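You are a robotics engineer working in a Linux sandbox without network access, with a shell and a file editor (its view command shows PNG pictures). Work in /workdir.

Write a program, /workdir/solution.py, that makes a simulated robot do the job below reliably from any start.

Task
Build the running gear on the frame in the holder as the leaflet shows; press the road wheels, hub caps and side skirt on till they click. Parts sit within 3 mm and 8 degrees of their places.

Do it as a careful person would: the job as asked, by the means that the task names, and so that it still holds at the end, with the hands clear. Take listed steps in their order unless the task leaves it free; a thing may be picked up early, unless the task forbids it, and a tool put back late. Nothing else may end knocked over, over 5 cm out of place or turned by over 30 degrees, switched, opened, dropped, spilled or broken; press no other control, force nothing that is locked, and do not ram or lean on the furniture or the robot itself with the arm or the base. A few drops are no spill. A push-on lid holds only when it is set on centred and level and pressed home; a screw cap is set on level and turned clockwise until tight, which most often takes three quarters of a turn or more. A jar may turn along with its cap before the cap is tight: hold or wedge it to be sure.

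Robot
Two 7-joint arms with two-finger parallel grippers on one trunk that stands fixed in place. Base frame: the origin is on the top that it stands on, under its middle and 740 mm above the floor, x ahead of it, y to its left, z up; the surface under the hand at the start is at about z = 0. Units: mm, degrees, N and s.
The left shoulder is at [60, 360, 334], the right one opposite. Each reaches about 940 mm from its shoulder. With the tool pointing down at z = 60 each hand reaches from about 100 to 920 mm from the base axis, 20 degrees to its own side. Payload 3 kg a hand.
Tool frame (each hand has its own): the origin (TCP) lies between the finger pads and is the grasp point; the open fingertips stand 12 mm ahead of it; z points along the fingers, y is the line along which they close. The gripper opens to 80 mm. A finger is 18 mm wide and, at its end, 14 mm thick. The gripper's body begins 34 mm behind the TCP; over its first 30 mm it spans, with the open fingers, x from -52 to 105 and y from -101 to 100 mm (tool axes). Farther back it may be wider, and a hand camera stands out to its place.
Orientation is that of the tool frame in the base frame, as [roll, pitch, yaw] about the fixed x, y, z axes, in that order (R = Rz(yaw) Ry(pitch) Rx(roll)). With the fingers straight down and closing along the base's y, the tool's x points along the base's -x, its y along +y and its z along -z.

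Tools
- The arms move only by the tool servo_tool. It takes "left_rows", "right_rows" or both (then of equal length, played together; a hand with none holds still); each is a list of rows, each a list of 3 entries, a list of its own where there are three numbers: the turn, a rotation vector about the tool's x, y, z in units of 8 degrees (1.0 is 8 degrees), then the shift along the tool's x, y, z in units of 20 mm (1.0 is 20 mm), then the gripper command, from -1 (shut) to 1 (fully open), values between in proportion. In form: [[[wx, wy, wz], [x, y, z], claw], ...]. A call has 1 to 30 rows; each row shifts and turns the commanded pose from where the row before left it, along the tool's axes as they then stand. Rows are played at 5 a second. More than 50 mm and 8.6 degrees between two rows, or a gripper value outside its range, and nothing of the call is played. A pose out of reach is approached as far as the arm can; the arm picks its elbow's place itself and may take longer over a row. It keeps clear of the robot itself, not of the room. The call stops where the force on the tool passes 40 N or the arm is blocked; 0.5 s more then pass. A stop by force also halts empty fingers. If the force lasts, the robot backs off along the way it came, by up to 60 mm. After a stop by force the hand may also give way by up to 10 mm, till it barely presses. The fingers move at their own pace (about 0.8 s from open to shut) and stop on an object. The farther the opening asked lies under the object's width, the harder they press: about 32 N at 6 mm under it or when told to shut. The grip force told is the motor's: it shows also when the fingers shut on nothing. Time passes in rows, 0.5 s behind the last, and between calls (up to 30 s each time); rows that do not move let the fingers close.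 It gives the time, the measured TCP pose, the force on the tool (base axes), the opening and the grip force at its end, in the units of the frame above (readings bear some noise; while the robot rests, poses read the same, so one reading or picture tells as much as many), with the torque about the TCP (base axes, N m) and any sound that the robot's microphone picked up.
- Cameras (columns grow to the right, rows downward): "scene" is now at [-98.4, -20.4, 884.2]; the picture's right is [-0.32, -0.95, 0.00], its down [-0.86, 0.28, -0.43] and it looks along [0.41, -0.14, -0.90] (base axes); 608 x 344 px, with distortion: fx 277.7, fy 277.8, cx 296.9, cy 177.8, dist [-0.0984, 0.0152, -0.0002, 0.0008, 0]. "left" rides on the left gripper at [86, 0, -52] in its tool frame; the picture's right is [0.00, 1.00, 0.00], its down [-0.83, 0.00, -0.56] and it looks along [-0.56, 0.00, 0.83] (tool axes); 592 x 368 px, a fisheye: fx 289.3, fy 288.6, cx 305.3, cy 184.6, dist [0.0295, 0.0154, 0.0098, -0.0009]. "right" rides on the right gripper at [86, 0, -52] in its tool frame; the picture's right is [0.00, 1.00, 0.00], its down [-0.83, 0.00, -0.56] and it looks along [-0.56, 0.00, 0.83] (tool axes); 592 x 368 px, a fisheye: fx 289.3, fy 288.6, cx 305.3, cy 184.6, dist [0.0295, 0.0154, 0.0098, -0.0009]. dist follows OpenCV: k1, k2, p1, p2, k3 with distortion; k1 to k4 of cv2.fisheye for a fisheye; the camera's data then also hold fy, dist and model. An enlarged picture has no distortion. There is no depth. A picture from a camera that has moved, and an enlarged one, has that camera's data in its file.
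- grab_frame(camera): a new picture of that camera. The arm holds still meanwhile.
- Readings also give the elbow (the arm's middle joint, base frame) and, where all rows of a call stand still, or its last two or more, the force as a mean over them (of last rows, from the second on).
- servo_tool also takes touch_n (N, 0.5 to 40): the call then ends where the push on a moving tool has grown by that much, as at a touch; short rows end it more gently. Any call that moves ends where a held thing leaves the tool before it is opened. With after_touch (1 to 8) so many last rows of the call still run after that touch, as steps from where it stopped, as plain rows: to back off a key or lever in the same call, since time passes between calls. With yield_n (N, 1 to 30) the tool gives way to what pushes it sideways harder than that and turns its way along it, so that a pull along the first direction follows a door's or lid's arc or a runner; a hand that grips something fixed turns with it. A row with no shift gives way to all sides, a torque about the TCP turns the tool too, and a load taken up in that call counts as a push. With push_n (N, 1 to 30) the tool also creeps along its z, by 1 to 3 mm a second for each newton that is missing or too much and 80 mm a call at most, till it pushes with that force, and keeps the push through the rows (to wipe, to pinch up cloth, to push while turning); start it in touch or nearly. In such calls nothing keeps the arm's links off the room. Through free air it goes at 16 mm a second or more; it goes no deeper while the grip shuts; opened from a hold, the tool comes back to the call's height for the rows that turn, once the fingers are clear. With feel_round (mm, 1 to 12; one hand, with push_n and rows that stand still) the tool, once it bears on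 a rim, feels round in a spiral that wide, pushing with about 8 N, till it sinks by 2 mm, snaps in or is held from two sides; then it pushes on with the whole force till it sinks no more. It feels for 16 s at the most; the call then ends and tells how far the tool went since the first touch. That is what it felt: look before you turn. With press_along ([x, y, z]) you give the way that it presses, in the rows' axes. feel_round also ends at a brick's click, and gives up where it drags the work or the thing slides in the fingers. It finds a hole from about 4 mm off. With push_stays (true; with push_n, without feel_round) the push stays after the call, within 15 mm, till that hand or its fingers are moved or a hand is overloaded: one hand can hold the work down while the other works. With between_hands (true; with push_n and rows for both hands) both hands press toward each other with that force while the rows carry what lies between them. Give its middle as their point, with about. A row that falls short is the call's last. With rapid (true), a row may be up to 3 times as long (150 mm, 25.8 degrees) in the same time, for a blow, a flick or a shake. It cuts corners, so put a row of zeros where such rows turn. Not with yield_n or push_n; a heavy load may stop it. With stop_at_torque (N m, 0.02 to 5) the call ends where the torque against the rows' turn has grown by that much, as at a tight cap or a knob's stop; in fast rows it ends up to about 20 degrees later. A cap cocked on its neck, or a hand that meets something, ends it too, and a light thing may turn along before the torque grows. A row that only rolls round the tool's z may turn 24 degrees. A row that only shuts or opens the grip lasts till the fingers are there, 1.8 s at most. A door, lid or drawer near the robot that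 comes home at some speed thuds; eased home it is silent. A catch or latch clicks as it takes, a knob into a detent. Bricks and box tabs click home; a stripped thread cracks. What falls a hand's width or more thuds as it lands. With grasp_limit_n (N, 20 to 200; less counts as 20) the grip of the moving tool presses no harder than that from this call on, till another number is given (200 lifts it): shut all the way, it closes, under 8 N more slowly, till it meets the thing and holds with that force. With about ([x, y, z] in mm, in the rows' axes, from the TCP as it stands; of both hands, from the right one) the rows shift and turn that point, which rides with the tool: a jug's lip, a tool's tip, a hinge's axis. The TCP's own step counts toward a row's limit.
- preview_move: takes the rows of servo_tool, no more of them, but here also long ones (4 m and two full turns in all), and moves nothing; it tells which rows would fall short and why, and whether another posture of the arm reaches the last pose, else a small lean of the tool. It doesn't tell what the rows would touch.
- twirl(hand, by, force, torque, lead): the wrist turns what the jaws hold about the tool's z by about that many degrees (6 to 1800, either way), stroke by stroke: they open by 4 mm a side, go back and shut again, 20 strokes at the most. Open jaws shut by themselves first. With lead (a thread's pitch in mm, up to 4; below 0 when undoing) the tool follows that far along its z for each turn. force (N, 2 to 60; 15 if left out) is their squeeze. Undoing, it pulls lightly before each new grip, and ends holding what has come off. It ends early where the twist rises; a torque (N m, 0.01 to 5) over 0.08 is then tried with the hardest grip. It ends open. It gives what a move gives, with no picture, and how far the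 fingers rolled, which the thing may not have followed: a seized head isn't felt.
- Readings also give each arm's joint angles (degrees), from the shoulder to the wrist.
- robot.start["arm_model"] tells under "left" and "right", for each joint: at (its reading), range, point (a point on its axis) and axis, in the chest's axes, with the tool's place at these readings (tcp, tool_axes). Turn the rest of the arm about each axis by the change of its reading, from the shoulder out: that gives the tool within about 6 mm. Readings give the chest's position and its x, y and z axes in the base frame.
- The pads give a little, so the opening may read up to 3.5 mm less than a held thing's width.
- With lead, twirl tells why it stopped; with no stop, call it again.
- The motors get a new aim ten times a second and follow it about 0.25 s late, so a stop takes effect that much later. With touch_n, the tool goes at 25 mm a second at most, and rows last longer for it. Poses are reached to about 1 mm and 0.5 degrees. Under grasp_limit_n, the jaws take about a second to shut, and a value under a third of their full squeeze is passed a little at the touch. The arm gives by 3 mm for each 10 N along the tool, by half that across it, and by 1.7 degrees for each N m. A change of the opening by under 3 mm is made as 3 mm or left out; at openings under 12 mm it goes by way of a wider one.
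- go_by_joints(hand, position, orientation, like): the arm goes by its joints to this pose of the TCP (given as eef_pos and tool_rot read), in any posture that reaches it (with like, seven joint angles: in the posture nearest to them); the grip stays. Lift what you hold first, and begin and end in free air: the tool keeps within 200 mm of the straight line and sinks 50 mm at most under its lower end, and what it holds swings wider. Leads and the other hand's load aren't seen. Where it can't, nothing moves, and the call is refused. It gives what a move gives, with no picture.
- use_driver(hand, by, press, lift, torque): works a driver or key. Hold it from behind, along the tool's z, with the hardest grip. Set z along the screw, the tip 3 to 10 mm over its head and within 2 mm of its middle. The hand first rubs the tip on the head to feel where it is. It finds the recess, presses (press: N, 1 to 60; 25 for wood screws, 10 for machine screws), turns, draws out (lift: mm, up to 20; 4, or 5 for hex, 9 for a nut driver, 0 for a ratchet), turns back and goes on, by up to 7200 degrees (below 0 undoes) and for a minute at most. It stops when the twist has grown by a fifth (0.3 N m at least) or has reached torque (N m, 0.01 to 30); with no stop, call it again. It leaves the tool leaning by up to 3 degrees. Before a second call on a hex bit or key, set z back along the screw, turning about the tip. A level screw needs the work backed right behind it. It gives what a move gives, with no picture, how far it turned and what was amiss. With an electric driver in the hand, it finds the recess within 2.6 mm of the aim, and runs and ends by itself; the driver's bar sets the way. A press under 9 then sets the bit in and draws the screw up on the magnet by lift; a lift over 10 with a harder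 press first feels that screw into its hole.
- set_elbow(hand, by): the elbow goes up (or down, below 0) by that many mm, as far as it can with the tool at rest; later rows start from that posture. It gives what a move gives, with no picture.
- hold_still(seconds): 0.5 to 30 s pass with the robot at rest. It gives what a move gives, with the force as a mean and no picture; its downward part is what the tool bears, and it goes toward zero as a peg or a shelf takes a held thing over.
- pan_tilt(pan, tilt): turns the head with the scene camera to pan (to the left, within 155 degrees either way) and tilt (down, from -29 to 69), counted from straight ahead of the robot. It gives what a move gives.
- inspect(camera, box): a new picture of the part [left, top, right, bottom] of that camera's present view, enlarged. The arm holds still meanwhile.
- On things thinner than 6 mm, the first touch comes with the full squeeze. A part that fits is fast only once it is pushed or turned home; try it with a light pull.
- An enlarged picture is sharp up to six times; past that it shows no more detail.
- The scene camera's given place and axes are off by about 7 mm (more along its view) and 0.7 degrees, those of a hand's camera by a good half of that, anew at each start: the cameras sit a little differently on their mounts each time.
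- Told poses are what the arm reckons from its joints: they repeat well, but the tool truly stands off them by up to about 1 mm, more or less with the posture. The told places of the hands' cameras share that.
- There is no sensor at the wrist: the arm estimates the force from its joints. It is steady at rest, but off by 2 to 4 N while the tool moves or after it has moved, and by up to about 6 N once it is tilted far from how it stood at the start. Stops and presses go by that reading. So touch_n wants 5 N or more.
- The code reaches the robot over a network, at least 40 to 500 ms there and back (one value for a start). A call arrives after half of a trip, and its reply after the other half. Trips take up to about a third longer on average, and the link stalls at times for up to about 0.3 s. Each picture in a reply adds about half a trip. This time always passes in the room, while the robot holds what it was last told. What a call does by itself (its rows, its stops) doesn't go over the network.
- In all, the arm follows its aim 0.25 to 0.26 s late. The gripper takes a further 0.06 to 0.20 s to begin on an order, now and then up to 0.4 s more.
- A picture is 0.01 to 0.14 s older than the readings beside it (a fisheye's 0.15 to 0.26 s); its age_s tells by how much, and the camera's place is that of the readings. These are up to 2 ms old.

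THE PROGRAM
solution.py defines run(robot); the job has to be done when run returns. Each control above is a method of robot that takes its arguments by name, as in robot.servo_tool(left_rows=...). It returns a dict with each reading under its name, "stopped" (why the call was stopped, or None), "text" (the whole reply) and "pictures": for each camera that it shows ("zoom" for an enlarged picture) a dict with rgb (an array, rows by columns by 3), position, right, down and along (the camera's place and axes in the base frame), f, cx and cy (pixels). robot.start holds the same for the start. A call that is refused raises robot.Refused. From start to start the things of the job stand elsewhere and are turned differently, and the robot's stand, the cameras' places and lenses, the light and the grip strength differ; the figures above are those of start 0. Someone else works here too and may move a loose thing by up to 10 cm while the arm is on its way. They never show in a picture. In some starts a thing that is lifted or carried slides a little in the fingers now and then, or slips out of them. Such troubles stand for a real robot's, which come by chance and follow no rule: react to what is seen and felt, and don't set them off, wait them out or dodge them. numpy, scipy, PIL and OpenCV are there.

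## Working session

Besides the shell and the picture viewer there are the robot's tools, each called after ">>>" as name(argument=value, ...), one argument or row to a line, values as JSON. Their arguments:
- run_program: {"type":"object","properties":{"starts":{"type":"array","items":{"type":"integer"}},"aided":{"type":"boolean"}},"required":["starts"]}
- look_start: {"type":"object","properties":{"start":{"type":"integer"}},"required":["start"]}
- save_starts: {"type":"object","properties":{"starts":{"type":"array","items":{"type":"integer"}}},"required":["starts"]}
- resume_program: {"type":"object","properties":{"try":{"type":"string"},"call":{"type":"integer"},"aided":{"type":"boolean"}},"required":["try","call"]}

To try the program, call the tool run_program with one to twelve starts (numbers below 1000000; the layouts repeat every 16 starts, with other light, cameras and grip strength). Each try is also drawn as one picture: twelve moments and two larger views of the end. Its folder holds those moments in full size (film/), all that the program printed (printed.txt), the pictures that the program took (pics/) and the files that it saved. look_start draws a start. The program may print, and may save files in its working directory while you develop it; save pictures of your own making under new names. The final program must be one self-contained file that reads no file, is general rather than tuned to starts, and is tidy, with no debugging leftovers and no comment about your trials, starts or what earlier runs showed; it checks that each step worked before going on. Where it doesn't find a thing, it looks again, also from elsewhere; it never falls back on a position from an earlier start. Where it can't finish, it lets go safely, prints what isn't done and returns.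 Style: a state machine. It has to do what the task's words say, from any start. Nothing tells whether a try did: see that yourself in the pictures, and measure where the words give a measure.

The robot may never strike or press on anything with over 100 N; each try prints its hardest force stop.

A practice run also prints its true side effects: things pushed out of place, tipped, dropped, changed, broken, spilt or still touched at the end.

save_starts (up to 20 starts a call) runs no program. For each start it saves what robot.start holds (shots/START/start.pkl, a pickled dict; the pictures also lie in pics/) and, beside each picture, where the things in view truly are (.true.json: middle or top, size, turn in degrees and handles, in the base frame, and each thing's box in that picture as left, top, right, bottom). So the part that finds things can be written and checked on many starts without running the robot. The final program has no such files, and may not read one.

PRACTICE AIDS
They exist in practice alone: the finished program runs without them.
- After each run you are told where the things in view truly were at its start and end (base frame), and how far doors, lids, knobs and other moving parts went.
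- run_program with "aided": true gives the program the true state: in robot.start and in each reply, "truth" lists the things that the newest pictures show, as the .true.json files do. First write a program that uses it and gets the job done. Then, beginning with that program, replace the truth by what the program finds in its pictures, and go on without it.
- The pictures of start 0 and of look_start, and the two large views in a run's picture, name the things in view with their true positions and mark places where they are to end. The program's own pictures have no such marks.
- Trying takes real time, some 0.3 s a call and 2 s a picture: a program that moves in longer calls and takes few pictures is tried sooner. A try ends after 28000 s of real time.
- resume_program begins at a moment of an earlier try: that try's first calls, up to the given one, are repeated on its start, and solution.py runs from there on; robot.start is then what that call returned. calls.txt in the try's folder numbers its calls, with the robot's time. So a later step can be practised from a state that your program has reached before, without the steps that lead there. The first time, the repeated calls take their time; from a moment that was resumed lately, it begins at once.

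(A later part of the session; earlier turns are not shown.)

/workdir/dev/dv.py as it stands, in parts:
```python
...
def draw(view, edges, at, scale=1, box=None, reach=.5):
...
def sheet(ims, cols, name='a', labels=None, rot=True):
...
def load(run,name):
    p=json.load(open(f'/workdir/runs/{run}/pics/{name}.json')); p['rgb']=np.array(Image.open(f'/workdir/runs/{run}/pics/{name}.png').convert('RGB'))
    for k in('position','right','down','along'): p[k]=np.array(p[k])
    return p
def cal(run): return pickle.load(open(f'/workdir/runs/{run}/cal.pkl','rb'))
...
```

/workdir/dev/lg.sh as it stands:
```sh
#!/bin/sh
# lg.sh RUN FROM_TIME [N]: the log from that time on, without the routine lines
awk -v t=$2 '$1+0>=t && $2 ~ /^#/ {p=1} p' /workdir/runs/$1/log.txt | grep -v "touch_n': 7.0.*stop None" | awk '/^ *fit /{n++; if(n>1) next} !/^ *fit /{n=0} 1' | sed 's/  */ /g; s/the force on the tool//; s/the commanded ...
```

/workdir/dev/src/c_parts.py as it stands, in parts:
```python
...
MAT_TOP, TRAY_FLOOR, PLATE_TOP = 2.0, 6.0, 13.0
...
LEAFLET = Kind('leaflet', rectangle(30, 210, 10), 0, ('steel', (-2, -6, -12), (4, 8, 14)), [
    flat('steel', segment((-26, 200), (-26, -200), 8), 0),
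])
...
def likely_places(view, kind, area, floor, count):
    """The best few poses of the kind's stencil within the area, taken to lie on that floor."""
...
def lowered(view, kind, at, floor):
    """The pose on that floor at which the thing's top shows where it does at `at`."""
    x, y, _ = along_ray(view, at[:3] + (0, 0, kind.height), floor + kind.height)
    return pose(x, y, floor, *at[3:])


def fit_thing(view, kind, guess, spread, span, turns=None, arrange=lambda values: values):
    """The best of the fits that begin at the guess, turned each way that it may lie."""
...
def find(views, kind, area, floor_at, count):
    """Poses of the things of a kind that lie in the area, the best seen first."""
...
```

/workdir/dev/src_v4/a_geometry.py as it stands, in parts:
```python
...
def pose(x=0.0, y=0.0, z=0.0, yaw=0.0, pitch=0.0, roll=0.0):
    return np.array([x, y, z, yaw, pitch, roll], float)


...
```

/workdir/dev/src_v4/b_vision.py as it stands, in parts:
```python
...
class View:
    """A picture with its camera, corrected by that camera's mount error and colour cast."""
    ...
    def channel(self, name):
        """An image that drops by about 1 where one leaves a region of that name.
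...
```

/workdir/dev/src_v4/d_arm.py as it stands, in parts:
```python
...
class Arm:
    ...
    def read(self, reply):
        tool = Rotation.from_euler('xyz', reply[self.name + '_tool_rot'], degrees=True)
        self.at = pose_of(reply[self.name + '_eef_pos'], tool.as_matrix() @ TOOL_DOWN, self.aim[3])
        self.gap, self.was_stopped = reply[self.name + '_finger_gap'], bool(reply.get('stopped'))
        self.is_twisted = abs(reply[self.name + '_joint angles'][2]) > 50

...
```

```bash
cd /workdir/dev; ls ../runs/041_start1607/pics | head -8; cat > t60.py <<'E'
exec(open('dv.py').read())
ims=[]
for run in ['041_start1607','040_start1607']:
    name=sorted(os.path.basename(f)[:-5] for f in glob.glob(f'/workdir/runs/{run}/pics/*zoom*.json') if 'true' not in f)[0]
    p=load(run,name); fr,mount,cast=cal(run)['scene']; v=View(p,mount,cast)
    x,y=fr[:2]
    area=(x + 60, x + 330, y - 380, y + 380)
    for place in likely_places(v,LEAFLET,area,MAT_TOP,2):
        g=lowered(v,LEAFLET,place,0)
        print(run,name,g,fit_thing(v,LEAFLET,g,(20,20,0,6,0,0),12))
    at=find([v],LEAFLET,area,lambda at:0,2)[0]
    ims.append(draw(v,LEAFLET.edges,at,1.5))
sheet(ims,1,rot=False)
E
python3 t60.py
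```

```text
000_left.json
000_left.png
000_right.json
000_right.png
000_scene.json
000_scene.png
007_scene.json
007_scene.png
041_start1607 008_zoom [666.72 -40.24   0.     0.     0.     0.  ] (array([665.49, -40.23,   0.  ,  -0.42,   0.  ,   0.  ]), np.float32(0.29261997), 1.0)
041_start1607 008_zoom [666.72   7.87   0.     0.     0.     0.  ] (array([665.59,   7.87,   0.  ,  -0.31,   0.  ,   0.  ]), np.float32(0.19574729), 1.0)Traceback (most recent call last):
  File "/workdir/dev/t60.py", line 11, in <module>
    at=find([v],LEAFLET,area,lambda at:0,2)[0]
       ~~~~~~~~~~~~~~~~~~~~~~~~~~~~~~~~~~~~^^^
IndexError: list index out of range
```

View /workdir/pics/a.png

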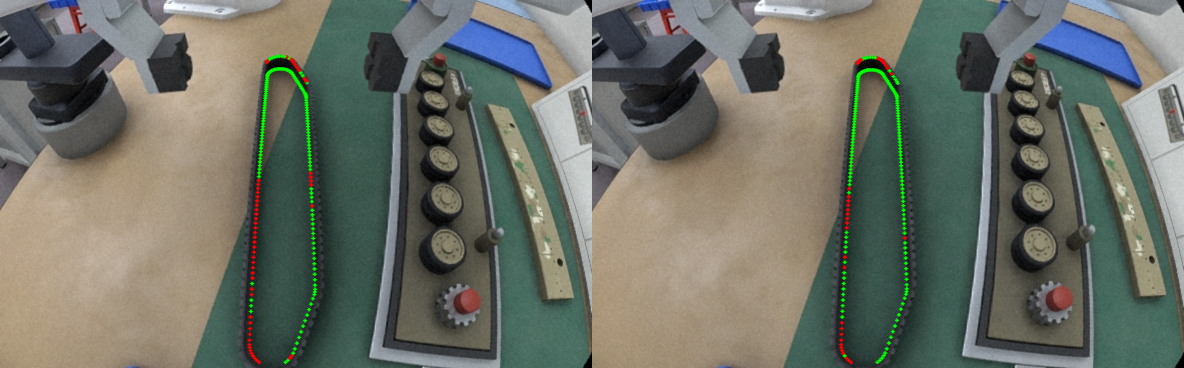

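```bash
cd /workdir/dev; cat > t60.py <<'E'
exec(open('dv.py').read())
ims=[]
for run in ['041_start1607','040_start1607']:
    p=load(run,'008_zoom'); fr,mount,cast=cal(run)['scene']; v=View(p,mount,cast)
    x,y=fr[:2]
    area=(x + 60, x + 330, y - 380, y + 380)
    for place in likely_places(v,LEAFLET,area,MAT_TOP,5):
        g=lowered(v,LEAFLET,place,0)
        print(run,g,fit_thing(v,LEAFLET,g,(20,20,0,6,0,0),12))
    ims.append(draw(v,LEAFLET.edges,pose(572,-19),1))
    ims.append((v.channel('steel')*255).astype(np.uint8))
sheet(ims,2,rot=False)
E
python3 t60.py
```

```text
041_start1607 [666.72 -40.24   0.     0.     0.     0.  ] (array([665.49, -40.23,   0.  ,  -0.42,   0.  ,   0.  ]), np.float32(0.29261997), 1.0)
041_start1607 [666.72   7.87   0.     0.     0.     0.  ] (array([665.59,   7.87,   0.  ,  -0.31,   0.  ,   0.  ]), np.float32(0.19574729), 1.0)
041_start1607 [576.51 -19.19   0.     0.     0.     0.  ] (array([572.48, -19.21,   0.  ,   0.23,   0.  ,   0.  ]), np.float32(1.0), 1.0)
041_start1607 [666.72 -88.35   0.     0.     0.     0.  ] (array([664.85, -88.34,   0.  ,  -0.27,   0.  ,   0.  ]), np.float32(0.27398103), 1.0)
041_start1607 [666.72  55.98   0.     0.     0.     0.  ] (array([667.17,  55.97,   0.  ,  -0.78,   0.  ,   0.  ]), np.float32(0.09319257), 1.0)
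040_start1607 [576.47 -19.16   0.     0.     0.     0.  ] (array([572.4 , -19.17,   0.  ,   0.11,   0.  ,   0.  ]), np.float32(1.0), 1.0)
040_start1607 [660.66 -40.21   0.     0.     0.     0.  ] (array([664.33, -40.24,   0.  ,  -0.34,   0.  ,   0.  ]), np.float32(0.29248452), 1.0)
040_start1607 [660.66   7.9    0.     0.     0.     0.  ] (array([664.25,   7.88,   0.  ,  -0.25,   0.  ,   0.  ]), np.float32(0.18390968), 1.0)
040_start1607 [576.47  28.94   0.     0.     0.     0.  ] (array([572.3 ,  28.93,   0.  ,   0.18,   0.  ,   0.  ]), np.float32(0.92), 1.0)
040_start1607 [576.47 -67.27   0.     0.     0.     0.  ] (array([572.56, -67.28,   0.  ,   0.11,   0.  ,   0.  ]), np.float32(0.9), 1.0)
```

View /workdir/pics/a.png

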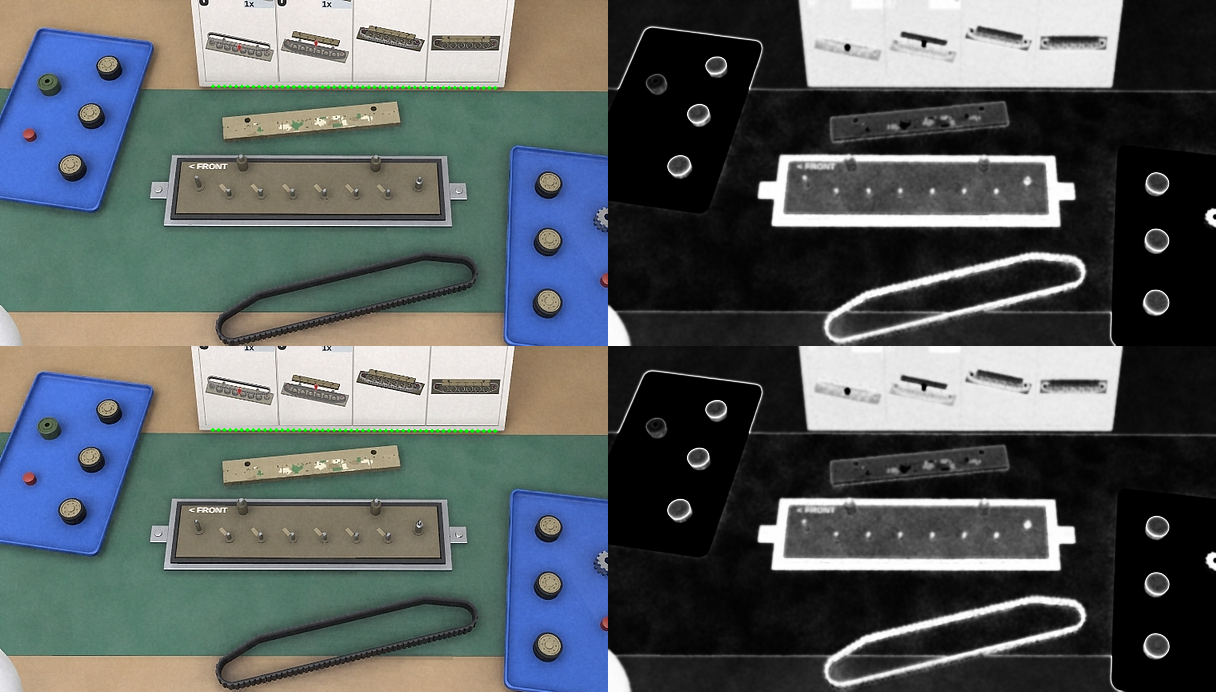

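```bash
cd /workdir/dev; cat > t61.py <<'E'
exec(open('dv.py').read())
from collections import defaultdict
out=defaultdict(list)
for r in sorted(glob.glob('/workdir/runs/0[234]*')):
    run=os.path.basename(r)
    if not os.path.exists(r+'/cal.pkl') or not os.path.exists(r+'/pics/008_zoom.png'): continue
    try: fr,mount,cast=cal(run)['scene']
    except Exception: continue
    p=load(run,'008_zoom'); v=View(p,mount,cast)
    x,y=fr[:2]; area=(x + 60, x + 330, y - 380, y + 380)
    a=find([v],LEAFLET,area,lambda at:0,2); b=find([v],LEAFLET,area,lambda at:0,12)
    out[int(run.split('start')[1])%16].append((run,a[0] if a else None,b[0] if b else None))
for k in sorted(out):
    B=np.array([b for _,_,b in out[k] if b is not None]); m=np.median(B,0)
    print(k,len(out[k]),'none2',sum(a is None for _,a,_ in out[k]),'none12',sum(b is None for _,_,b in out[k]),m[[0,1,3]],'max dev',np.abs(B-m).max(0)[[0,1,3]])
E
time python3 t61.py
```

```text
0 7 none2 6 none12 0 [575.79 -93.77   0.47] max dev [0.23 8.48 0.09]
1 9 none2 0 none12 0 [583.63   8.73  -0.68] max dev [0.75 0.99 0.1 ]
2 6 none2 0 none12 0 [581.44 -55.25  -1.66] max dev [0.57 7.35 0.13]
3 8 none2 0 none12 0 [577.2  -17.6    0.54] max dev [0.71 2.44 0.17]
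4 3 none2 0 none12 0 [581.06 -12.13  -0.05] max dev [0.28 0.06 0.02]
5 9 none2 0 none12 0 [577.53  -5.57  -0.98] max dev [0.53 0.4  0.15]
6 1 none2 0 none12 0 [581.19 -11.98  -0.02] max dev [0. 0. 0.]
7 8 none2 1 none12 0 [571.66 -18.95   0.2 ] max dev [0.82 2.41 0.13]
8 5 none2 2 none12 0 [575.19 -12.17  -2.46] max dev [1.27 2.61 0.1 ]
9 5 none2 0 none12 0 [582.96 -42.42  -0.29] max dev [1.33 0.22 0.1 ]
10 7 none2 0 none12 0 [530.12 -33.58  -1.85] max dev [1.2  0.46 0.08]
11 5 none2 5 none12 0 [572.09   9.06  -1.65] max dev [0.23 2.98 0.08]
12 2 none2 0 none12 0 [582.58  81.75   1.26] max dev [0.11 0.2  0.06]
13 4 none2 0 none12 0 [581.59  41.27  -0.01] max dev [1.06 0.85 0.08]
14 4 none2 0 none12 0 [581.1   53.83  -1.04] max dev [1.2  0.6  0.15]
15 2 none2 0 none12 0 [578.73  38.54  -1.31] max dev [0.12 0.49 0.04]
real	1m19.957s
user	1m16.890s
sys	0m0.965s
```

```bash
cd /workdir; grep -n "side skirt" runs/041_start1613/log.txt | head -3 | cut -c1-100; sh dev/lg.sh 041_start1613 $(grep "side skirt" runs/041_start1613/log.txt | head -1 | awk '{print int($1)}') 90
```

```text
224: 431.0 #303-304 choose -> APPROACH side skirt DRAG left part [487.2  88.2   2.  185.8] start [48
226: 436.9 #306-307 choose -> DRAG side skirt DRAG left part [486.7  88.1   2.  185.8] start [486.7 
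232: 448.0 #314-315 choose -> APPROACH side skirt STAGE left part [470.7  88.1   2.  180. ] start [4
 431.0 #297-303 check -> CHOOSE at [399.6 379.9 449.5 -90.1 0. 0. ] gap 60.8 tw 0
 431.0 #303-304 choose -> APPROACH side skirt DRAG left part [487.2 88.2 2. 185.8] start [487.2 88.2 23. 5.8 0. 0. ] open 80 room 15.0 end [471.2 88.2 23. 0. 0. 0. ] tilt 0>0
 436.9 #304-306 approach -> CHOOSE side[486.7 88.1 2. 185.8]
 436.9 #306-307 choose -> DRAG side skirt DRAG left part [486.7 88.1 2. 185.8] start [486.7 88.1 23. 5.8 0. 0. ] open 80 room 15.0 end [470.7 88.1 23. 0. 0. 0. ] tilt 0>0
 #310 {'touch_n': 7.0} pos [487.2 87.9 22.7] F [-1.2 -0.2 0.4] gap 79.6 heard None stop row 4 (left hand):  changed by as much as was asked; 
 #311 {'touch_n': 7.0} pos [487. 87.9 22.7] F [-1.1 0.4 0.7] gap 79.6 heard None stop row 2 (left hand):  changed by as much as was asked; 
 #312 {'push_n': 8} pos [471. 87.4 22.7] F [ 0.7 -0.6 10.5] gap 79.6 heard None stop None
 448.0 #307-314 drag -> CHOOSE at [470. 88.2 74.7 -0.2 0. 0. ] gap 79.6 tw 0
 448.0 #314-315 choose -> APPROACH side skirt STAGE left part [470.7 88.1 2. 180. ] start [470.7 88.1 15.5 -90. 0. 0. ] open 40 room 6.3 end [ 250.2 100.1 15.5 -115. 0. 0. ] tilt 0>0
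 453.6 #315-317 approach -> CHOOSE side[469.3 88.5 2. 179.8]
 453.6 #317-318 choose -> GRASP side skirt STAGE left part [469.3 88.5 2. 179.8] start [469.3 88.5 15.5 -90.2 0. 0. ] open 40 room 4.8 end [ 250.2 100.1 15.5 -115. 0. 0. ] tilt 0>0
 460.5 #318-322 grasp -> CARRY at [469.4 88.2 15.4 -90.4 -0. -0.1] gap 33.1 tw 0 part-seat [ 69.7 48.1 -31. ]
 463.7 #322-323 carry -> SET_DOWN at [ 250.3 100.3 82.3 -115. 0.1 -0.1] gap 33.1 tw 1 part-seat [-149.4 60.2 35.9]
 #325 {'touch_n': 6} pos [250.5 100.6 15.2] F [-0.5 -0.4 0.1] gap 33.1 heard None stop row 7 (left hand):  changed by as much as was asked; 
 473.4 #323-329 set_down -> CHOOSE at [ 250.1 100.7 74.8 -115. -0.3 -0.1] gap 42.1 tw 1
 482.7 #329-334 choose -> APPROACH side skirt SEAT right part [250.2 100.1 2. 155. ] start [256.5 113.7 15.5 245. 0. 0. ] open 50 room 17.5 end [400.2 25.1 46.5 90. 0. 0. ] tilt 0>0
 488.8 #334-336 approach -> CHOOSE side[251.3 99.5 2. 155.1]
 488.8 #336-337 choose -> GRASP side skirt SEAT right part [251.3 99.5 2. 155.1] start [257.6 113.1 15.5 245.1 0. 0. ] open 50 room 16.7 end [400.2 25.1 46.5 90. 0. 0. ] tilt 0>0
 495.4 #337-342 grasp -> CARRY at [258.5 112.8 16.4 245.1 -0.1 0.2] gap 33.1 tw 0 part-seat [-148.5 59.1 -31. ]
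 501.4 #342-343 carry -> ALIGN at [399.2 23.7 81.5 90.3 0.5 0. ] gap 32.8 tw 0 part-seat [-1.6 -1.5 34. ]
 fit side skirt guess [ 15. 0. -14.4 -90. 0. 0. ] -> [14.87, -0.99, -20.02, -90.07, 3.69, 0.0] sup 0.85 inview 0.62
 509.0 #343-351 align -> INSERT at [399.2 24.1 63. 90. -3.8 -0. ] gap 32.8 tw 0 part-seat [-0.5 0.2 11. ]
 #352 {'touch_n': 9} pos [399.6 23.5 58.8] F [ 0.5 -0.4 -2.8] gap 32.8 heard None stop row 5 (right hand):  changed by as much as was asked; 
 #353 {'push_n': 10, 'feel_round': 3} pos [400.2 25. 51.3] F [ -8.8 -11.6 10.7] gap 32.8 heard None stop None
 529.0 #351-354 insert -> PRESS at [400.5 25.1 51.2 89.5 -4. 0.3] gap 33.1 tw 0 part-seat [ 0.8 1.2 -0.7]
 #355 {'push_n': 25} pos [400.2 25.9 50. ] F [-12.7 -15. 24.9] gap 33.1 heard None stop None
 #356 {'push_n': 6} pos [400.2 26. 50.2] F [-6.7 -6.4 5.1] gap 33.1 heard None stop None
 533.3 #354-357 press -> RELEASE at [400.4 25.6 50.7 89.3 -4. 0.5] gap 33.1 tw 0 part-seat [ 0.7 1.7 -1.2]
 537.0 #357-360 release -> CHECK at [403.7 27.1 86.7 88.8 -4. -0.1] gap 42.1 tw 0
 fit side skirt guess [400.2 40.1 33. 0. 0. 0. ] -> [400.94, 40.54, 33.63, 0.02, 0.0, 0.0] sup 1.00 inview 1.00
 541.8 #360-363 check -> TAMP at [ 400. -380.5 449.9 89.9 -0.2 0.1] gap 42.1 tw 0
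 #366 {'touch_n': 7.0} pos [404.8 111.1 55.3] F [1.9 0.8 0.4] gap 0.0 heard None stop row 4 (right hand):  changed by as much as was asked; 
 #367 {'push_n': 25} pos [404.7 111.4 54.4] F [-3.3 -7.2 25.9] gap 0.0 heard None stop None
 #368 {'push_n': 6} pos [404.9 111.3 55.2] F [ 2.4 -1.2 5.8] gap 0.0 heard None stop None
 #371 {'touch_n': 7.0} pos [404.3 -33.2 55.4] F [1.7 0. 1. ] gap 0.0 heard None stop row 4 (right hand):  changed by as much as was asked; 
 #372 {'push_n': 25} pos [404.8 -33.4 54.2] F [-4.4 -7.8 25. ] gap 0.0 heard None stop None
 #373 {'push_n': 6} pos [404.6 -33.2 55.2] F [ 0.1 -2.9 6.2] gap 0.0 heard None stop None
 563.0 #363-376 tamp -> CHECK at [404. -33.2 85.5 89.9 -0.1 0.1] gap 49.7 tw 0
 fit side skirt guess [400.2 40.1 33. 0. 0. 0. ] -> [400.89, 40.67, 33.64, 0.13, 0.0, 0.0] sup 1.00 inview 1.00
 567.4 #376-379 check -> TAMP at [ 399.7 -380.4 449.4 90.1 -0.1 0.1] gap 49.7 tw 0
 #382 {'touch_n': 7.0} pos [404.6 111.4 55.4] F [-0.7 0.6 1.7] gap 0.0 heard None stop row 4 (right hand):  changed by as much as was asked; 
 #383 {'push_n': 25} pos [404.8 111.9 54.2] F [-6.5 -7.5 24.7] gap 0.0 heard None stop None
 #384 {'push_n': 6} pos [404.6 111.5 55.2] F [ 1.3 -1.1 5.8] gap 0.0 heard None stop None
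 #387 {'touch_n': 7.0} pos [404.6 -33.1 55.2] F [ 0.3 -1.9 2. ] gap 0.0 heard None stop row 4 (right hand):  changed by as much as was asked; 
 #388 {'push_n': 25} pos [404.7 -33. 54.3] F [-4. -7.2 24.5] gap 0.0 heard None stop None
 #389 {'push_n': 6} pos [404.6 -32.9 54.6] F [ 0.8 -4.6 6.4] gap 0.0 heard None stop None
 588.7 #379-392 tamp -> CHECK at [404.2 -33. 84.6 90.1 -0.1 -0. ] gap 49.7 tw 0
 fit side skirt guess [400.2 40.1 33. 0. 0. 0. ] -> [400.9, 40.65, 33.59, 0.08, 0.0, 0.0] sup 1.00 inview 1.00
 592.9 #392-395 check -> CHOOSE at [ 399.8 -380.5 450.1 90.1 -0.3 0. ] gap 49.7 tw 0
 592.9 #395-395 choose -> INSPECT SEAT right part [251.3 99.5 2. 155.1] start [257.6 113.1 15.5 245.1 0. 0. ] open 50 room 16.7 end [400.2 25.1 46.5 90. 0. 0. ] tilt 0>0
 fit road wheel guess [369.2 60.1 15. 0. 0. 0. ] -> [369.15, 60.29, 15.33, 0.02, 0.0, 0.0] sup 1.00 inview 1.00
 592.9 #395-396 inspect -> WITHDRAW at [ 399.8 -380.5 450.1 90.1 -0.3 0. ] gap 49.7 tw 0
 592.9 #396-396 withdraw -> END at [ 399.8 -380.5 450.1 90.1 -0.3 0. ] gap 49.7 tw 0
```

```bash
cd /workdir; sed -n 350,362p runs/041_start1613/calls.txt | cut -c1-200; cp solution.py /tmp/solution_keep.py
cat > solution.py <<'E'
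import numpy as np
from scipy.spatial.transform import Rotation
np.set_printoptions(suppress=True, precision=2)
def run(robot):
    st={'r':robot.start}
    def show(tag,r):
        print(tag, np.array(r['right_eef_pos']), np.array(r['right_tool_rot']), 'F',np.array(r['right_force']),'M',np.array(r['right_moment']), r.get('heard'), r.get('stopped'))
        st['r']=r
    def truth():
        r=robot.grab_frame(camera='right')
        for t in r['truth']:
            if 'skirt' in t['name'] or 'track' in t['name']: print('   ',{k:v for k,v in t.items() if k in('name','centre','yaw','foot_top_z','tilt')})
    def row(d):
        R=Rotation.from_euler('xyz',st['r']['right_tool_rot'],degrees=True).as_matrix()
        return [[0,0,0],(np.array(d,float)@R/20).tolist(),-1]
    show('start',robot.start); truth()
    show('press',robot.servo_tool(right_rows=[row((0,0,0))]*8,push_n=25)); truth()
    for k in range(8):
        show(f'step {k}',robot.servo_tool(right_rows=[row((-.25,-.25,0))]*2+[row((0,0,0))]*3,push_n=25)); truth()
E
```

```text
350 508.0 s servo_tool
351 509.0 s servo_tool
352 510.6 s servo_tool
353 528.0 s servo_tool
354 529.0 s servo_tool
355 531.2 s servo_tool
356 532.5 s servo_tool
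357 533.3 s servo_tool
358 534.7 s servo_tool
359 535.9 s servo_tool
360 537.0 s servo_tool
361 539.0 s servo_tool
362 541.8 s go_by_joints
```

>>> resume_program(
  try="041_start1613",
  call=357,
  aided=true,
)

```text
start 1613: the program ran to its end; ended at 549 s after 19 calls; force stops 0; side effects: gear skirt is still touched; picture: runs/042_start1613/film.png
truly, at the start (base frame, mm): smooth idler middle [538.0, 411.0, 14.0], turned -97.0 degrees; toothed sprocket middle [335.0, -321.0, 14.0], turned -91.0 degrees; moulded track middle [202.0, -10.0, 10.0], turned 112.0 degrees; big road wheel middle [411.0, 353.0, 14.0], turned -97.0 degrees; big road wheel middle [490.0, 344.0, 14.0], turned -97.0 degrees; big road wheel middle [570.0, 335.0, 14.0], turned -97.0 degrees; big road wheel middle [216.0, -247.0, 14.0], turned -91.0 degrees; big road wheel middle [296.0, -248.0, 14.0], turned -91.0 degrees; big road wheel middle [376.0, -249.0, 14.0], turned -91.0 degrees; hub cap middle [459.0, 420.0, 11.0], turned -97.0 degrees; hub cap middle [255.0, -319.0, 11.0], turned -91.0 degrees; side skirt middle [487.0, 88.0, 6.0], turned 96.0 degrees; leaflet middle [648.0, 40.0, 133.0], turned -90.0 degrees; blue kitting tray middle [494.0, 380.0, 7.0], turned -97.0 degrees; track side frame middle [380.0, 40.0, 25.0], turned -90.0 degrees; red tape gun middle [158.0, 754.0, 29.0], turned 10.0 degrees
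truly, at the end (base frame, mm): smooth idler middle [381.0, 180.0, 23.0], turned -97.0 degrees; toothed sprocket middle [382.0, -98.0, 23.0], turned -96.0 degrees; moulded track middle [374.0, 41.0, 23.0], turned -90.0 degrees; big road wheel middle [370.0, 100.0, 23.0], turned -107.0 degrees; big road wheel middle [370.0, 140.0, 23.0], turned -93.0 degrees; big road wheel middle [370.0, 20.0, 23.0], turned -106.0 degrees; big road wheel middle [369.0, -60.0, 23.0], turned -92.0 degrees; big road wheel middle [370.0, -20.0, 23.0], turned -91.0 degrees; big road wheel middle [370.0, 60.0, 23.0], turned -91.0 degrees; hub cap middle [381.0, -99.0, 37.0], turned -106.0 degrees; hub cap middle [382.0, 179.0, 37.0], turned -74.0 degrees; side skirt middle [401.0, 40.0, 38.0], turned -90.0 degrees; track side frame middle [381.0, 40.0, 25.0], turned -90.0 degrees; leaflet middle [648.0, 40.0, 133.0], turned -90.0 degrees; blue kitting tray middle [296.0, -284.0, 7.0], turned -91.0 degrees; blue kitting tray middle [494.0, 380.0, 7.0], turned -97.0 degrees
ntre': [374.0, 41.0, 23.0], 'yaw': -90.0, 'tilt': 0, 'foot_top_z': [14.0, 32.0]}
    {'name': 'side skirt', 'centre': [401.0, 40.0, 38.0], 'yaw': -90.0, 'tilt': 0, 'foot_top_z': [33.0, 42.0]}
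    {'name': 'track side frame', 'centre': [381.0, 40.0, 25.0], 'yaw': -90.0, 'tilt': 0, 'foot_top_z': [8.0, 42.0]}
step 3 [400.2  25.3  49. ] [179.7   4.5 -90.6] F [-11.2  -7.9  24.4] M [0.01 0.19 0.34] None None
    {'name': 'moulded track', 'centre': [374.0, 41.0, 23.0], 'yaw': -90.0, 'tilt': 0, 'foot_top_z': [14.0, 32.0]}
    {'name': 'side skirt', 'centre': [401.0, 40.0, 38.0], 'yaw': -90.0, 'tilt': 0, 'foot_top_z': [33.0, 42.0]}
    {'name': 'track side frame', 'centre': [381.0, 40.0, 25.0], 'yaw': -90.0, 'tilt': 0, 'foot_top_z': [8.0, 42.0]}
step 4 [400.2  25.3  49. ] [179.8   4.6 -90.7] F [-8.9 -8.4 24.2] M [-0.02  0.17  0.36] None None
    {'name': 'moulded track', 'centre': [374.0, 41.0, 23.0], 'yaw': -90.0, 'tilt': 0, 'foot_top_z': [14.0, 32.0]}
    {'name': 'side skirt', 'centre': [401.0, 40.0, 38.0], 'yaw': -90.0, 'tilt': 0, 'foot_top_z': [33.0, 42.0]}
    {'name': 'track side frame', 'centre': [381.0, 40.0, 25.0], 'yaw': -90.0, 'tilt': 0, 'foot_top_z': [8.0, 42.0]}
step 5 [400.2  25.3  49. ] [179.8   4.6 -90.7] F [-8.9 -6.3 25.7] M [-0.03  0.18  0.33] None None
    {'name': 'moulded track', 'centre': [374.0, 41.0, 23.0], 'yaw': -90.0, 'tilt': 0, 'foot_top_z': [14.0, 32.0]}
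    {'name': 'side skirt', 'centre': [401.0, 40.0, 38.0], 'yaw': -90.0, 'tilt': 0, 'foot_top_z': [33.0, 42.0]}
    {'name': 'track side frame', 'centre': [381.0, 40.0, 25.0], 'yaw': -90.0, 'tilt': 0, 'foot_top_z': [8.0, 42.0]}
step 6 [400.2  25.3  49. ] [179.9   4.7 -90.7] F [-8.5 -5.9 23.7] M [-0.07  0.14  0.36] None None
    {'name': 'moulded track', 'centre': [374.0, 41.0, 23.0], 'yaw': -90.0, 'tilt': 0, 'foot_top_z': [14.0, 32.0]}
    {'name': 'side skirt', 'centre': [401.0, 40.0, 38.0], 'yaw': -90.0, 'tilt': 0, 'foot_top_z': [33.0, 42.0]}
    {'name': 'track side frame', 'centre': [381.0, 40.0, 25.0], 'yaw': -90.0, 'tilt': 0, 'foot_top_z': [8.0, 42.0]}
step 7 [400.2  25.3  48.9] [180.    4.8 -90.7] F [-5.7 -2.5 23.5] M [0.02 0.14 0.33] None None
    {'name': 'moulded track', 'centre': [374.0, 41.0, 23.0], 'yaw': -90.0, 'tilt': 0, 'foot_top_z': [14.0, 32.0]}
    {'name': 'side skirt', 'centre': [401.0, 40.0, 38.0], 'yaw': -90.0, 'tilt': 0, 'foot_top_z': [33.0, 42.0]}
    {'name': 'track side frame', 'centre': [381.0, 40.0, 25.0], 'yaw': -90.0, 'tilt': 0, 'foot_top_z': [8.0, 42.0]}
```

```bash
cd /workdir; grep -v "track" runs/042_start1613/printed.txt | cut -c1-170 | head -12
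```

```text
start [400.6  25.8  50.6] [179.5   4.  -90.7] F [-5.9 -7.4  0.1] M [ 0.28 -0.04  0.26] None None
    {'name': 'side skirt', 'centre': [401.0, 41.0, 39.0], 'yaw': -90.0, 'tilt': 0, 'foot_top_z': [34.0, 44.0]}
press [400.6  25.6  50. ] [179.6   4.3 -90.6] F [-13.6 -14.3  24.4] M [0.07 0.25 0.3 ] None None
    {'name': 'side skirt', 'centre': [401.0, 41.0, 39.0], 'yaw': -90.0, 'tilt': 0, 'foot_top_z': [34.0, 43.0]}
step 0 [400.6  25.6  50. ] [179.6   4.3 -90.6] F [-12.5 -11.   21.2] M [0.05 0.24 0.28] None None
    {'name': 'side skirt', 'centre': [401.0, 41.0, 39.0], 'yaw': -90.0, 'tilt': 0, 'foot_top_z': [34.0, 43.0]}
step 1 [400.5  25.6  49.9] [179.7   4.4 -90.6] F [-10.9 -11.3  22.7] M [0.11 0.2  0.29] None None
    {'name': 'side skirt', 'centre': [401.0, 41.0, 38.0], 'yaw': -90.0, 'tilt': 0, 'foot_top_z': [34.0, 43.0]}
step 2 [400.2  25.3  49.1] [179.7   4.5 -90.6] F [-11.7  -8.7  22.3] M [0.06 0.17 0.33] snap None
    {'name': 'side skirt', 'centre': [401.0, 40.0, 38.0], 'yaw': -90.0, 'tilt': 0, 'foot_top_z': [33.0, 42.0]}
step 3 [400.2  25.3  49. ] [179.7   4.5 -90.6] F [-11.2  -7.9  24.4] M [0.01 0.19 0.34] None None
    {'name': 'side skirt', 'centre': [401.0, 40.0, 38.0], 'yaw': -90.0, 'tilt': 0, 'foot_top_z': [33.0, 42.0]}
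```

```bash
cd /workdir; cat > solution.py <<'E'
import numpy as np
from scipy.spatial.transform import Rotation
np.set_printoptions(suppress=True, precision=2)
def run(robot):
    st={'r':robot.start}
    def show(tag,r):
        print(tag, r['time'], np.array(r['right_eef_pos']), np.array(r['right_tool_rot']), 'F',np.array(r['right_force']),'M',np.array(r['right_moment']), r.get('heard'), r.get('stopped'))
        st['r']=r
    def truth():
        r=robot.grab_frame(camera='right')
        for t in r['truth']:
            if 'skirt' in t['name']: print('   ',t['centre'],t['foot_top_z'])
    def row(d):
        R=Rotation.from_euler('xyz',st['r']['right_tool_rot'],degrees=True).as_matrix()
        return [[0,0,0],(np.array(d,float)@R/20).tolist(),-1]
    show('start',robot.start); truth()
    show('yield',robot.servo_tool(right_rows=[row((0,0,0))]*8,yield_n=3)); truth()
    show('yield',robot.servo_tool(right_rows=[row((0,0,0))]*8,yield_n=2)); truth()
    show('press',robot.servo_tool(right_rows=[row((0,0,0))]*8,push_n=25)); truth()
    show('press+yield',robot.servo_tool(right_rows=[row((0,0,0))]*8,push_n=25,yield_n=3)); truth()
E
```

```text
(no output)
```

>>> resume_program(
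  try="041_start1613",
  call=354,
  aided=true,
)

```text
start 1613: the program ran to its end; ended at 538 s after 9 calls; force stops 0; side effects: gear skirt is still touched; picture: runs/043_start1613/film.png
truly, at the start (base frame, mm): smooth idler middle [538.0, 411.0, 14.0], turned -97.0 degrees; toothed sprocket middle [335.0, -321.0, 14.0], turned -91.0 degrees; moulded track middle [202.0, -10.0, 10.0], turned 112.0 degrees; big road wheel middle [411.0, 353.0, 14.0], turned -97.0 degrees; big road wheel middle [490.0, 344.0, 14.0], turned -97.0 degrees; big road wheel middle [570.0, 335.0, 14.0], turned -97.0 degrees; big road wheel middle [216.0, -247.0, 14.0], turned -91.0 degrees; big road wheel middle [296.0, -248.0, 14.0], turned -91.0 degrees; big road wheel middle [376.0, -249.0, 14.0], turned -91.0 degrees; hub cap middle [459.0, 420.0, 11.0], turned -97.0 degrees; hub cap middle [255.0, -319.0, 11.0], turned -91.0 degrees; side skirt middle [487.0, 88.0, 6.0], turned 96.0 degrees; leaflet middle [648.0, 40.0, 133.0], turned -90.0 degrees; blue kitting tray middle [494.0, 380.0, 7.0], turned -97.0 degrees; track side frame middle [380.0, 40.0, 25.0], turned -90.0 degrees; red tape gun middle [158.0, 754.0, 29.0], turned 10.0 degrees
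truly, at the end (base frame, mm): smooth idler middle [381.0, 180.0, 23.0], turned -97.0 degrees; toothed sprocket middle [382.0, -98.0, 23.0], turned -96.0 degrees; moulded track middle [374.0, 41.0, 23.0], turned -90.0 degrees; big road wheel middle [370.0, 100.0, 23.0], turned -107.0 degrees; big road wheel middle [370.0, 140.0, 23.0], turned -93.0 degrees; big road wheel middle [369.0, 20.0, 23.0], turned -106.0 degrees; big road wheel middle [369.0, -60.0, 23.0], turned -92.0 degrees; big road wheel middle [369.0, -20.0, 23.0], turned -91.0 degrees; big road wheel middle [370.0, 60.0, 23.0], turned -91.0 degrees; hub cap middle [381.0, -99.0, 37.0], turned -106.0 degrees; hub cap middle [382.0, 179.0, 37.0], turned -74.0 degrees; side skirt middle [401.0, 40.0, 38.0], turned -90.0 degrees; track side frame middle [380.0, 40.0, 25.0], turned -90.0 degrees; leaflet middle [648.0, 40.0, 133.0], turned -90.0 degrees; blue kitting tray middle [296.0, -284.0, 7.0], turned -91.0 degrees; blue kitting tray middle [494.0, 380.0, 7.0], turned -97.0 degrees
start 529.0 [400.3  25.2  51.2] [179.7   4.  -90.5] F [-6.2 -8.9  2.8] M [ 0.1  -0.01  0.47] None None
    [401.0, 41.0, 39.0] [34.0, 43.0]
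yield 531.3 [400.4  25.2  51.2] [179.7   4.  -90.5] F [-6.4 -9.   2.8] M [0.19 0.   0.52] None None
    [401.0, 41.0, 39.0] [34.0, 43.0]
yield 533.5 [400.4  25.2  51.2] [179.7   4.  -90.5] F [-6.3 -9.   2.7] M [0.23 0.   0.49] None None
    [401.0, 41.0, 39.0] [34.0, 43.0]
press 535.8 [400.4  25.7  50.2] [179.7   4.3 -90.7] F [-13.6 -15.6  24. ] M [0.21 0.14 0.28] None None
    [401.0, 41.0, 39.0] [34.0, 43.0]
press+yield 538.1 [399.9  25.3  49.2] [-179.7    4.8  -90.8] F [-2.2 -3.8 25.1] M [0.07 0.15 0.3 ] snap None
    [401.0, 40.0, 38.0] [33.0, 42.0]
```

```bash
cd /workdir; cat > solution.py <<'E'
import numpy as np
from scipy.spatial.transform import Rotation
np.set_printoptions(suppress=True, precision=2)
def run(robot):
    st={'r':robot.start}
    def show(tag,r):
        print(tag, r['time'], np.array(r['right_eef_pos']), 'F',np.array(r['right_force']), r.get('heard'), r.get('stopped'))
        st['r']=r
    def truth():
        r=robot.grab_frame(camera='right')
        for t in r['truth']:
            if 'skirt' in t['name']: print('   ',t['centre'],t['foot_top_z'])
    def row(d):
        R=Rotation.from_euler('xyz',st['r']['right_tool_rot'],degrees=True).as_matrix()
        return [[0,0,0],(np.array(d,float)@R/20).tolist(),-1]
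    show('start',robot.start); truth()
    show('press+yield',robot.servo_tool(right_rows=[row((0,0,0))]*8,push_n=25,yield_n=2)); truth()
    for d in [(1,0,0),(0,1,0),(.7,.7,0),(.7,-.7,0)]:
        d=np.array(d)
        for n,s in ((4,1),(8,-1),(4,1)):
            show(f'{d*s*n}',robot.servo_tool(right_rows=[row(d*s)]*n,push_n=25))
        truth()
E
```

```text
(no output)
```

>>> resume_program(
  try="041_start1613",
  call=383,
  aided=true,
)

```text
start 1613: the program ran to its end; ended at 599 s after 19 calls; force stops 0; side effects: gear skirt is still touched; picture: runs/044_start1613/film.png
truly, at the start (base frame, mm): smooth idler middle [538.0, 411.0, 14.0], turned -97.0 degrees; toothed sprocket middle [335.0, -321.0, 14.0], turned -91.0 degrees; moulded track middle [202.0, -10.0, 10.0], turned 112.0 degrees; big road wheel middle [411.0, 353.0, 14.0], turned -97.0 degrees; big road wheel middle [490.0, 344.0, 14.0], turned -97.0 degrees; big road wheel middle [570.0, 335.0, 14.0], turned -97.0 degrees; big road wheel middle [216.0, -247.0, 14.0], turned -91.0 degrees; big road wheel middle [296.0, -248.0, 14.0], turned -91.0 degrees; big road wheel middle [376.0, -249.0, 14.0], turned -91.0 degrees; hub cap middle [459.0, 420.0, 11.0], turned -97.0 degrees; hub cap middle [255.0, -319.0, 11.0], turned -91.0 degrees; side skirt middle [487.0, 88.0, 6.0], turned 96.0 degrees; leaflet middle [648.0, 40.0, 133.0], turned -90.0 degrees; blue kitting tray middle [494.0, 380.0, 7.0], turned -97.0 degrees; track side frame middle [380.0, 40.0, 25.0], turned -90.0 degrees; red tape gun middle [158.0, 754.0, 29.0], turned 10.0 degrees
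truly, at the end (base frame, mm): smooth idler middle [381.0, 180.0, 23.0], turned -97.0 degrees; toothed sprocket middle [382.0, -98.0, 23.0], turned -96.0 degrees; moulded track middle [374.0, 41.0, 23.0], turned -90.0 degrees; big road wheel middle [370.0, 100.0, 23.0], turned -107.0 degrees; big road wheel middle [370.0, 140.0, 23.0], turned -93.0 degrees; big road wheel middle [369.0, 20.0, 23.0], turned -106.0 degrees; big road wheel middle [369.0, -60.0, 23.0], turned -92.0 degrees; big road wheel middle [369.0, -20.0, 23.0], turned -91.0 degrees; big road wheel middle [370.0, 60.0, 23.0], turned -91.0 degrees; hub cap middle [382.0, 179.0, 37.0], turned -74.0 degrees; side skirt middle [400.0, 41.0, 39.0], turned -90.0 degrees; track side frame middle [381.0, 40.0, 25.0], turned -90.0 degrees; leaflet middle [648.0, 40.0, 133.0], turned -90.0 degrees; blue kitting tray middle [494.0, 380.0, 7.0], turned -97.0 degrees; blue kitting tray middle [296.0, -284.0, 7.0], turned -91.0 degrees
start 576.7 [404.7 111.7  54.1] F [-6.5 -7.5 24.7] None None
    [401.0, 41.0, 39.0] [33.0, 45.0]
press+yield 579.0 [404.7 111.7  54. ] F [-0.3 -1.5 25.1] None None
    [401.0, 41.0, 39.0] [33.0, 45.0]
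[4 0 0] 580.5 [404.8 111.8  54. ] F [-9.  -3.2 26. ] None None
[-8  0  0] 582.6 [404.3 111.6  54.1] F [ 7.9  0.4 22.6] None None
[4 0 0] 584.0 [404.2 111.7  54. ] F [-0.3 -1.6 25. ] None None
    [400.0, 41.0, 39.0] [33.0, 45.0]
[0 4 0] 585.5 [404.3 111.8  54. ] F [ -2.3 -12.5  26.5] None None
[ 0 -8  0] 587.6 [404.2 111.   54.5] F [ 1.4  7.4 24.3] None None
[0 4 0] 589.0 [404.3 110.9  54.5] F [-0.6 -4.6 26.2] None None
    [400.0, 40.0, 39.0] [33.0, 45.0]
[2.8 2.8 0. ] 590.5 [405.  111.8  54. ] F [ -6.4 -10.1  27. ] None None
[-5.6 -5.6 -0. ] 592.6 [404.5 111.4  54.3] F [ 7.6  5.4 23.8] None None
[2.8 2.8 0. ] 594.0 [404.4 111.4  54.2] F [-0.9 -4.6 28.2] None None
    [400.0, 40.0, 39.0] [33.0, 45.0]
[ 2.8 -2.8  0. ] 595.4 [404.6 111.3  54.2] F [-5.   3.4 24.8] None None
[-5.6  5.6 -0. ] 597.6 [404.5 111.7  54.2] F [ 5.5 -6.5 25.5] None None
[ 2.8 -2.8  0. ] 599.0 [404.5 111.8  54.2] F [ 0.4 -0.6 24.7] None None
    [400.0, 41.0, 39.0] [33.0, 45.0]
```

```bash
cd /workdir; python3 - <<'E'
s=open('solution.py').read()
s=s[:s.index("    show('start'")]+'''    show('up',robot.servo_tool(right_rows=[row((0,0,4))]*6))
    show('over',robot.servo_tool(right_rows=[row((-3/6,-72/6,0))]*6)); truth()
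    show('touch',robot.servo_tool(right_rows=[row((0,0,-3))]*10,touch_n=7)); truth()
    show('press',robot.servo_tool(right_rows=[row((0,0,0))]*8,push_n=25)); truth()
    show('press+yield',robot.servo_tool(right_rows=[row((0,0,0))]*8,push_n=25,yield_n=2)); truth()
    for d in [(1,0,0),(0,1,0)]:
        d=np.array(d)
        for n,s in ((4,1),(8,-1),(4,1)):
            show(f'{d*s*n}',robot.servo_tool(right_rows=[row(d*s)]*n,push_n=25))
        truth()
'''
open('solution.py','w').write(s)
E
```

```text
(no output)
```

>>> resume_program(
  try="041_start1613",
  call=383,
  aided=true,
)

```text
start 1613: the program ran to its end; ended at 595 s after 17 calls; force stops 1, the hardest at 40 N; side effects: gear skirt is still touched; picture: runs/045_start1613/film.png
truly, at the start (base frame, mm): smooth idler middle [538.0, 411.0, 14.0], turned -97.0 degrees; toothed sprocket middle [335.0, -321.0, 14.0], turned -91.0 degrees; moulded track middle [202.0, -10.0, 10.0], turned 112.0 degrees; big road wheel middle [411.0, 353.0, 14.0], turned -97.0 degrees; big road wheel middle [490.0, 344.0, 14.0], turned -97.0 degrees; big road wheel middle [570.0, 335.0, 14.0], turned -97.0 degrees; big road wheel middle [216.0, -247.0, 14.0], turned -91.0 degrees; big road wheel middle [296.0, -248.0, 14.0], turned -91.0 degrees; big road wheel middle [376.0, -249.0, 14.0], turned -91.0 degrees; hub cap middle [459.0, 420.0, 11.0], turned -97.0 degrees; hub cap middle [255.0, -319.0, 11.0], turned -91.0 degrees; side skirt middle [487.0, 88.0, 6.0], turned 96.0 degrees; leaflet middle [648.0, 40.0, 133.0], turned -90.0 degrees; blue kitting tray middle [494.0, 380.0, 7.0], turned -97.0 degrees; track side frame middle [380.0, 40.0, 25.0], turned -90.0 degrees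; red tape gun middle [158.0, 754.0, 29.0], turned 10.0 degrees
truly, at the end (base frame, mm): smooth idler middle [381.0, 180.0, 23.0], turned -97.0 degrees; toothed sprocket middle [382.0, -99.0, 23.0], turned -96.0 degrees; moulded track middle [375.0, 41.0, 23.0], turned -90.0 degrees; big road wheel middle [370.0, 100.0, 23.0], turned -107.0 degrees; big road wheel middle [370.0, 140.0, 23.0], turned -93.0 degrees; big road wheel middle [370.0, 20.0, 23.0], turned -106.0 degrees; big road wheel middle [369.0, -60.0, 23.0], turned -92.0 degrees; big road wheel middle [370.0, -20.0, 23.0], turned -91.0 degrees; big road wheel middle [370.0, 60.0, 23.0], turned -91.0 degrees; hub cap middle [382.0, 179.0, 37.0], turned -74.0 degrees; side skirt middle [401.0, 40.0, 38.0], turned -90.0 degrees; track side frame middle [381.0, 40.0, 25.0], turned -90.0 degrees; leaflet middle [648.0, 40.0, 133.0], turned -90.0 degrees; blue kitting tray middle [296.0, -284.0, 7.0], turned -91.0 degrees; blue kitting tray middle [494.0, 380.0, 7.0], turned -97.0 degrees
up 577.6 [404.6 112.7  54.3] F [2.4 1.  1.4] snap stopped in row 2 (right hand): the force on the tool passed its limit at 40 N (the readings are from after the stop); the commanded pose is now the measured one
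over 579.4 [402.2  40.8  54.2] F [1.3 2.  0.3] None None
    [401.0, 40.0, 38.0] [33.0, 42.0]
touch 580.6 [402.3  40.5  54.2] F [-0.2 -0.5  0.6] None stopped in row 3 (right hand): the force on the tool changed by as much as was asked; the commanded pose now lies on the row's line, as far along as the tool got
    [401.0, 40.0, 38.0] [33.0, 42.0]
press 582.9 [402.4  40.5  54.1] F [-6.4 -8.5 23.8] None None
    [401.0, 40.0, 38.0] [33.0, 42.0]
press+yield 585.1 [402.4  40.5  54.1] F [-1.2 -1.5 24.4] None None
    [401.0, 40.0, 38.0] [33.0, 42.0]
[4 0 0] 586.6 [402.5  40.5  54.1] F [-11.2  -3.8  27.3] None None
[-8  0  0] 588.8 [402.4  40.4  54.1] F [ 7.9 -2.4 23.9] None None
[4 0 0] 590.1 [402.4  40.4  54.1] F [-1.5 -2.  25.8] None None
    [400.0, 40.0, 38.0] [33.0, 42.0]
[0 4 0] 591.6 [402.4  40.6  54.1] F [ -3.1 -12.3  26.7] None None
[ 0 -8  0] 593.8 [402.4  40.5  54.1] F [ 0.2  8.9 22.7] None None
[0 4 0] 595.2 [402.4  40.5  54.1] F [-2.2 -2.7 28.2] None None
    [401.0, 40.0, 38.0] [33.0, 42.0]
```

```bash
cd /workdir; python3 - <<'E'
s=open('solution.py').read()
s=s.replace("    show('up',","    show('ease',robot.servo_tool(right_rows=[row((0,0,0))]*5,push_n=6))\n    show('up',")
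s=s.replace("    show('press',robot.servo_tool(right_rows=[row((0,0,0))]*8,push_n=25)); truth()\n","    for f in (10,14,18,22,25,30): show(f'press {f}',robot.servo_tool(right_rows=[row((0,0,0))]*6,push_n=f))\n    truth()\n")
open('solution.py','w').write(s)
E
```

```text
(no output)
```

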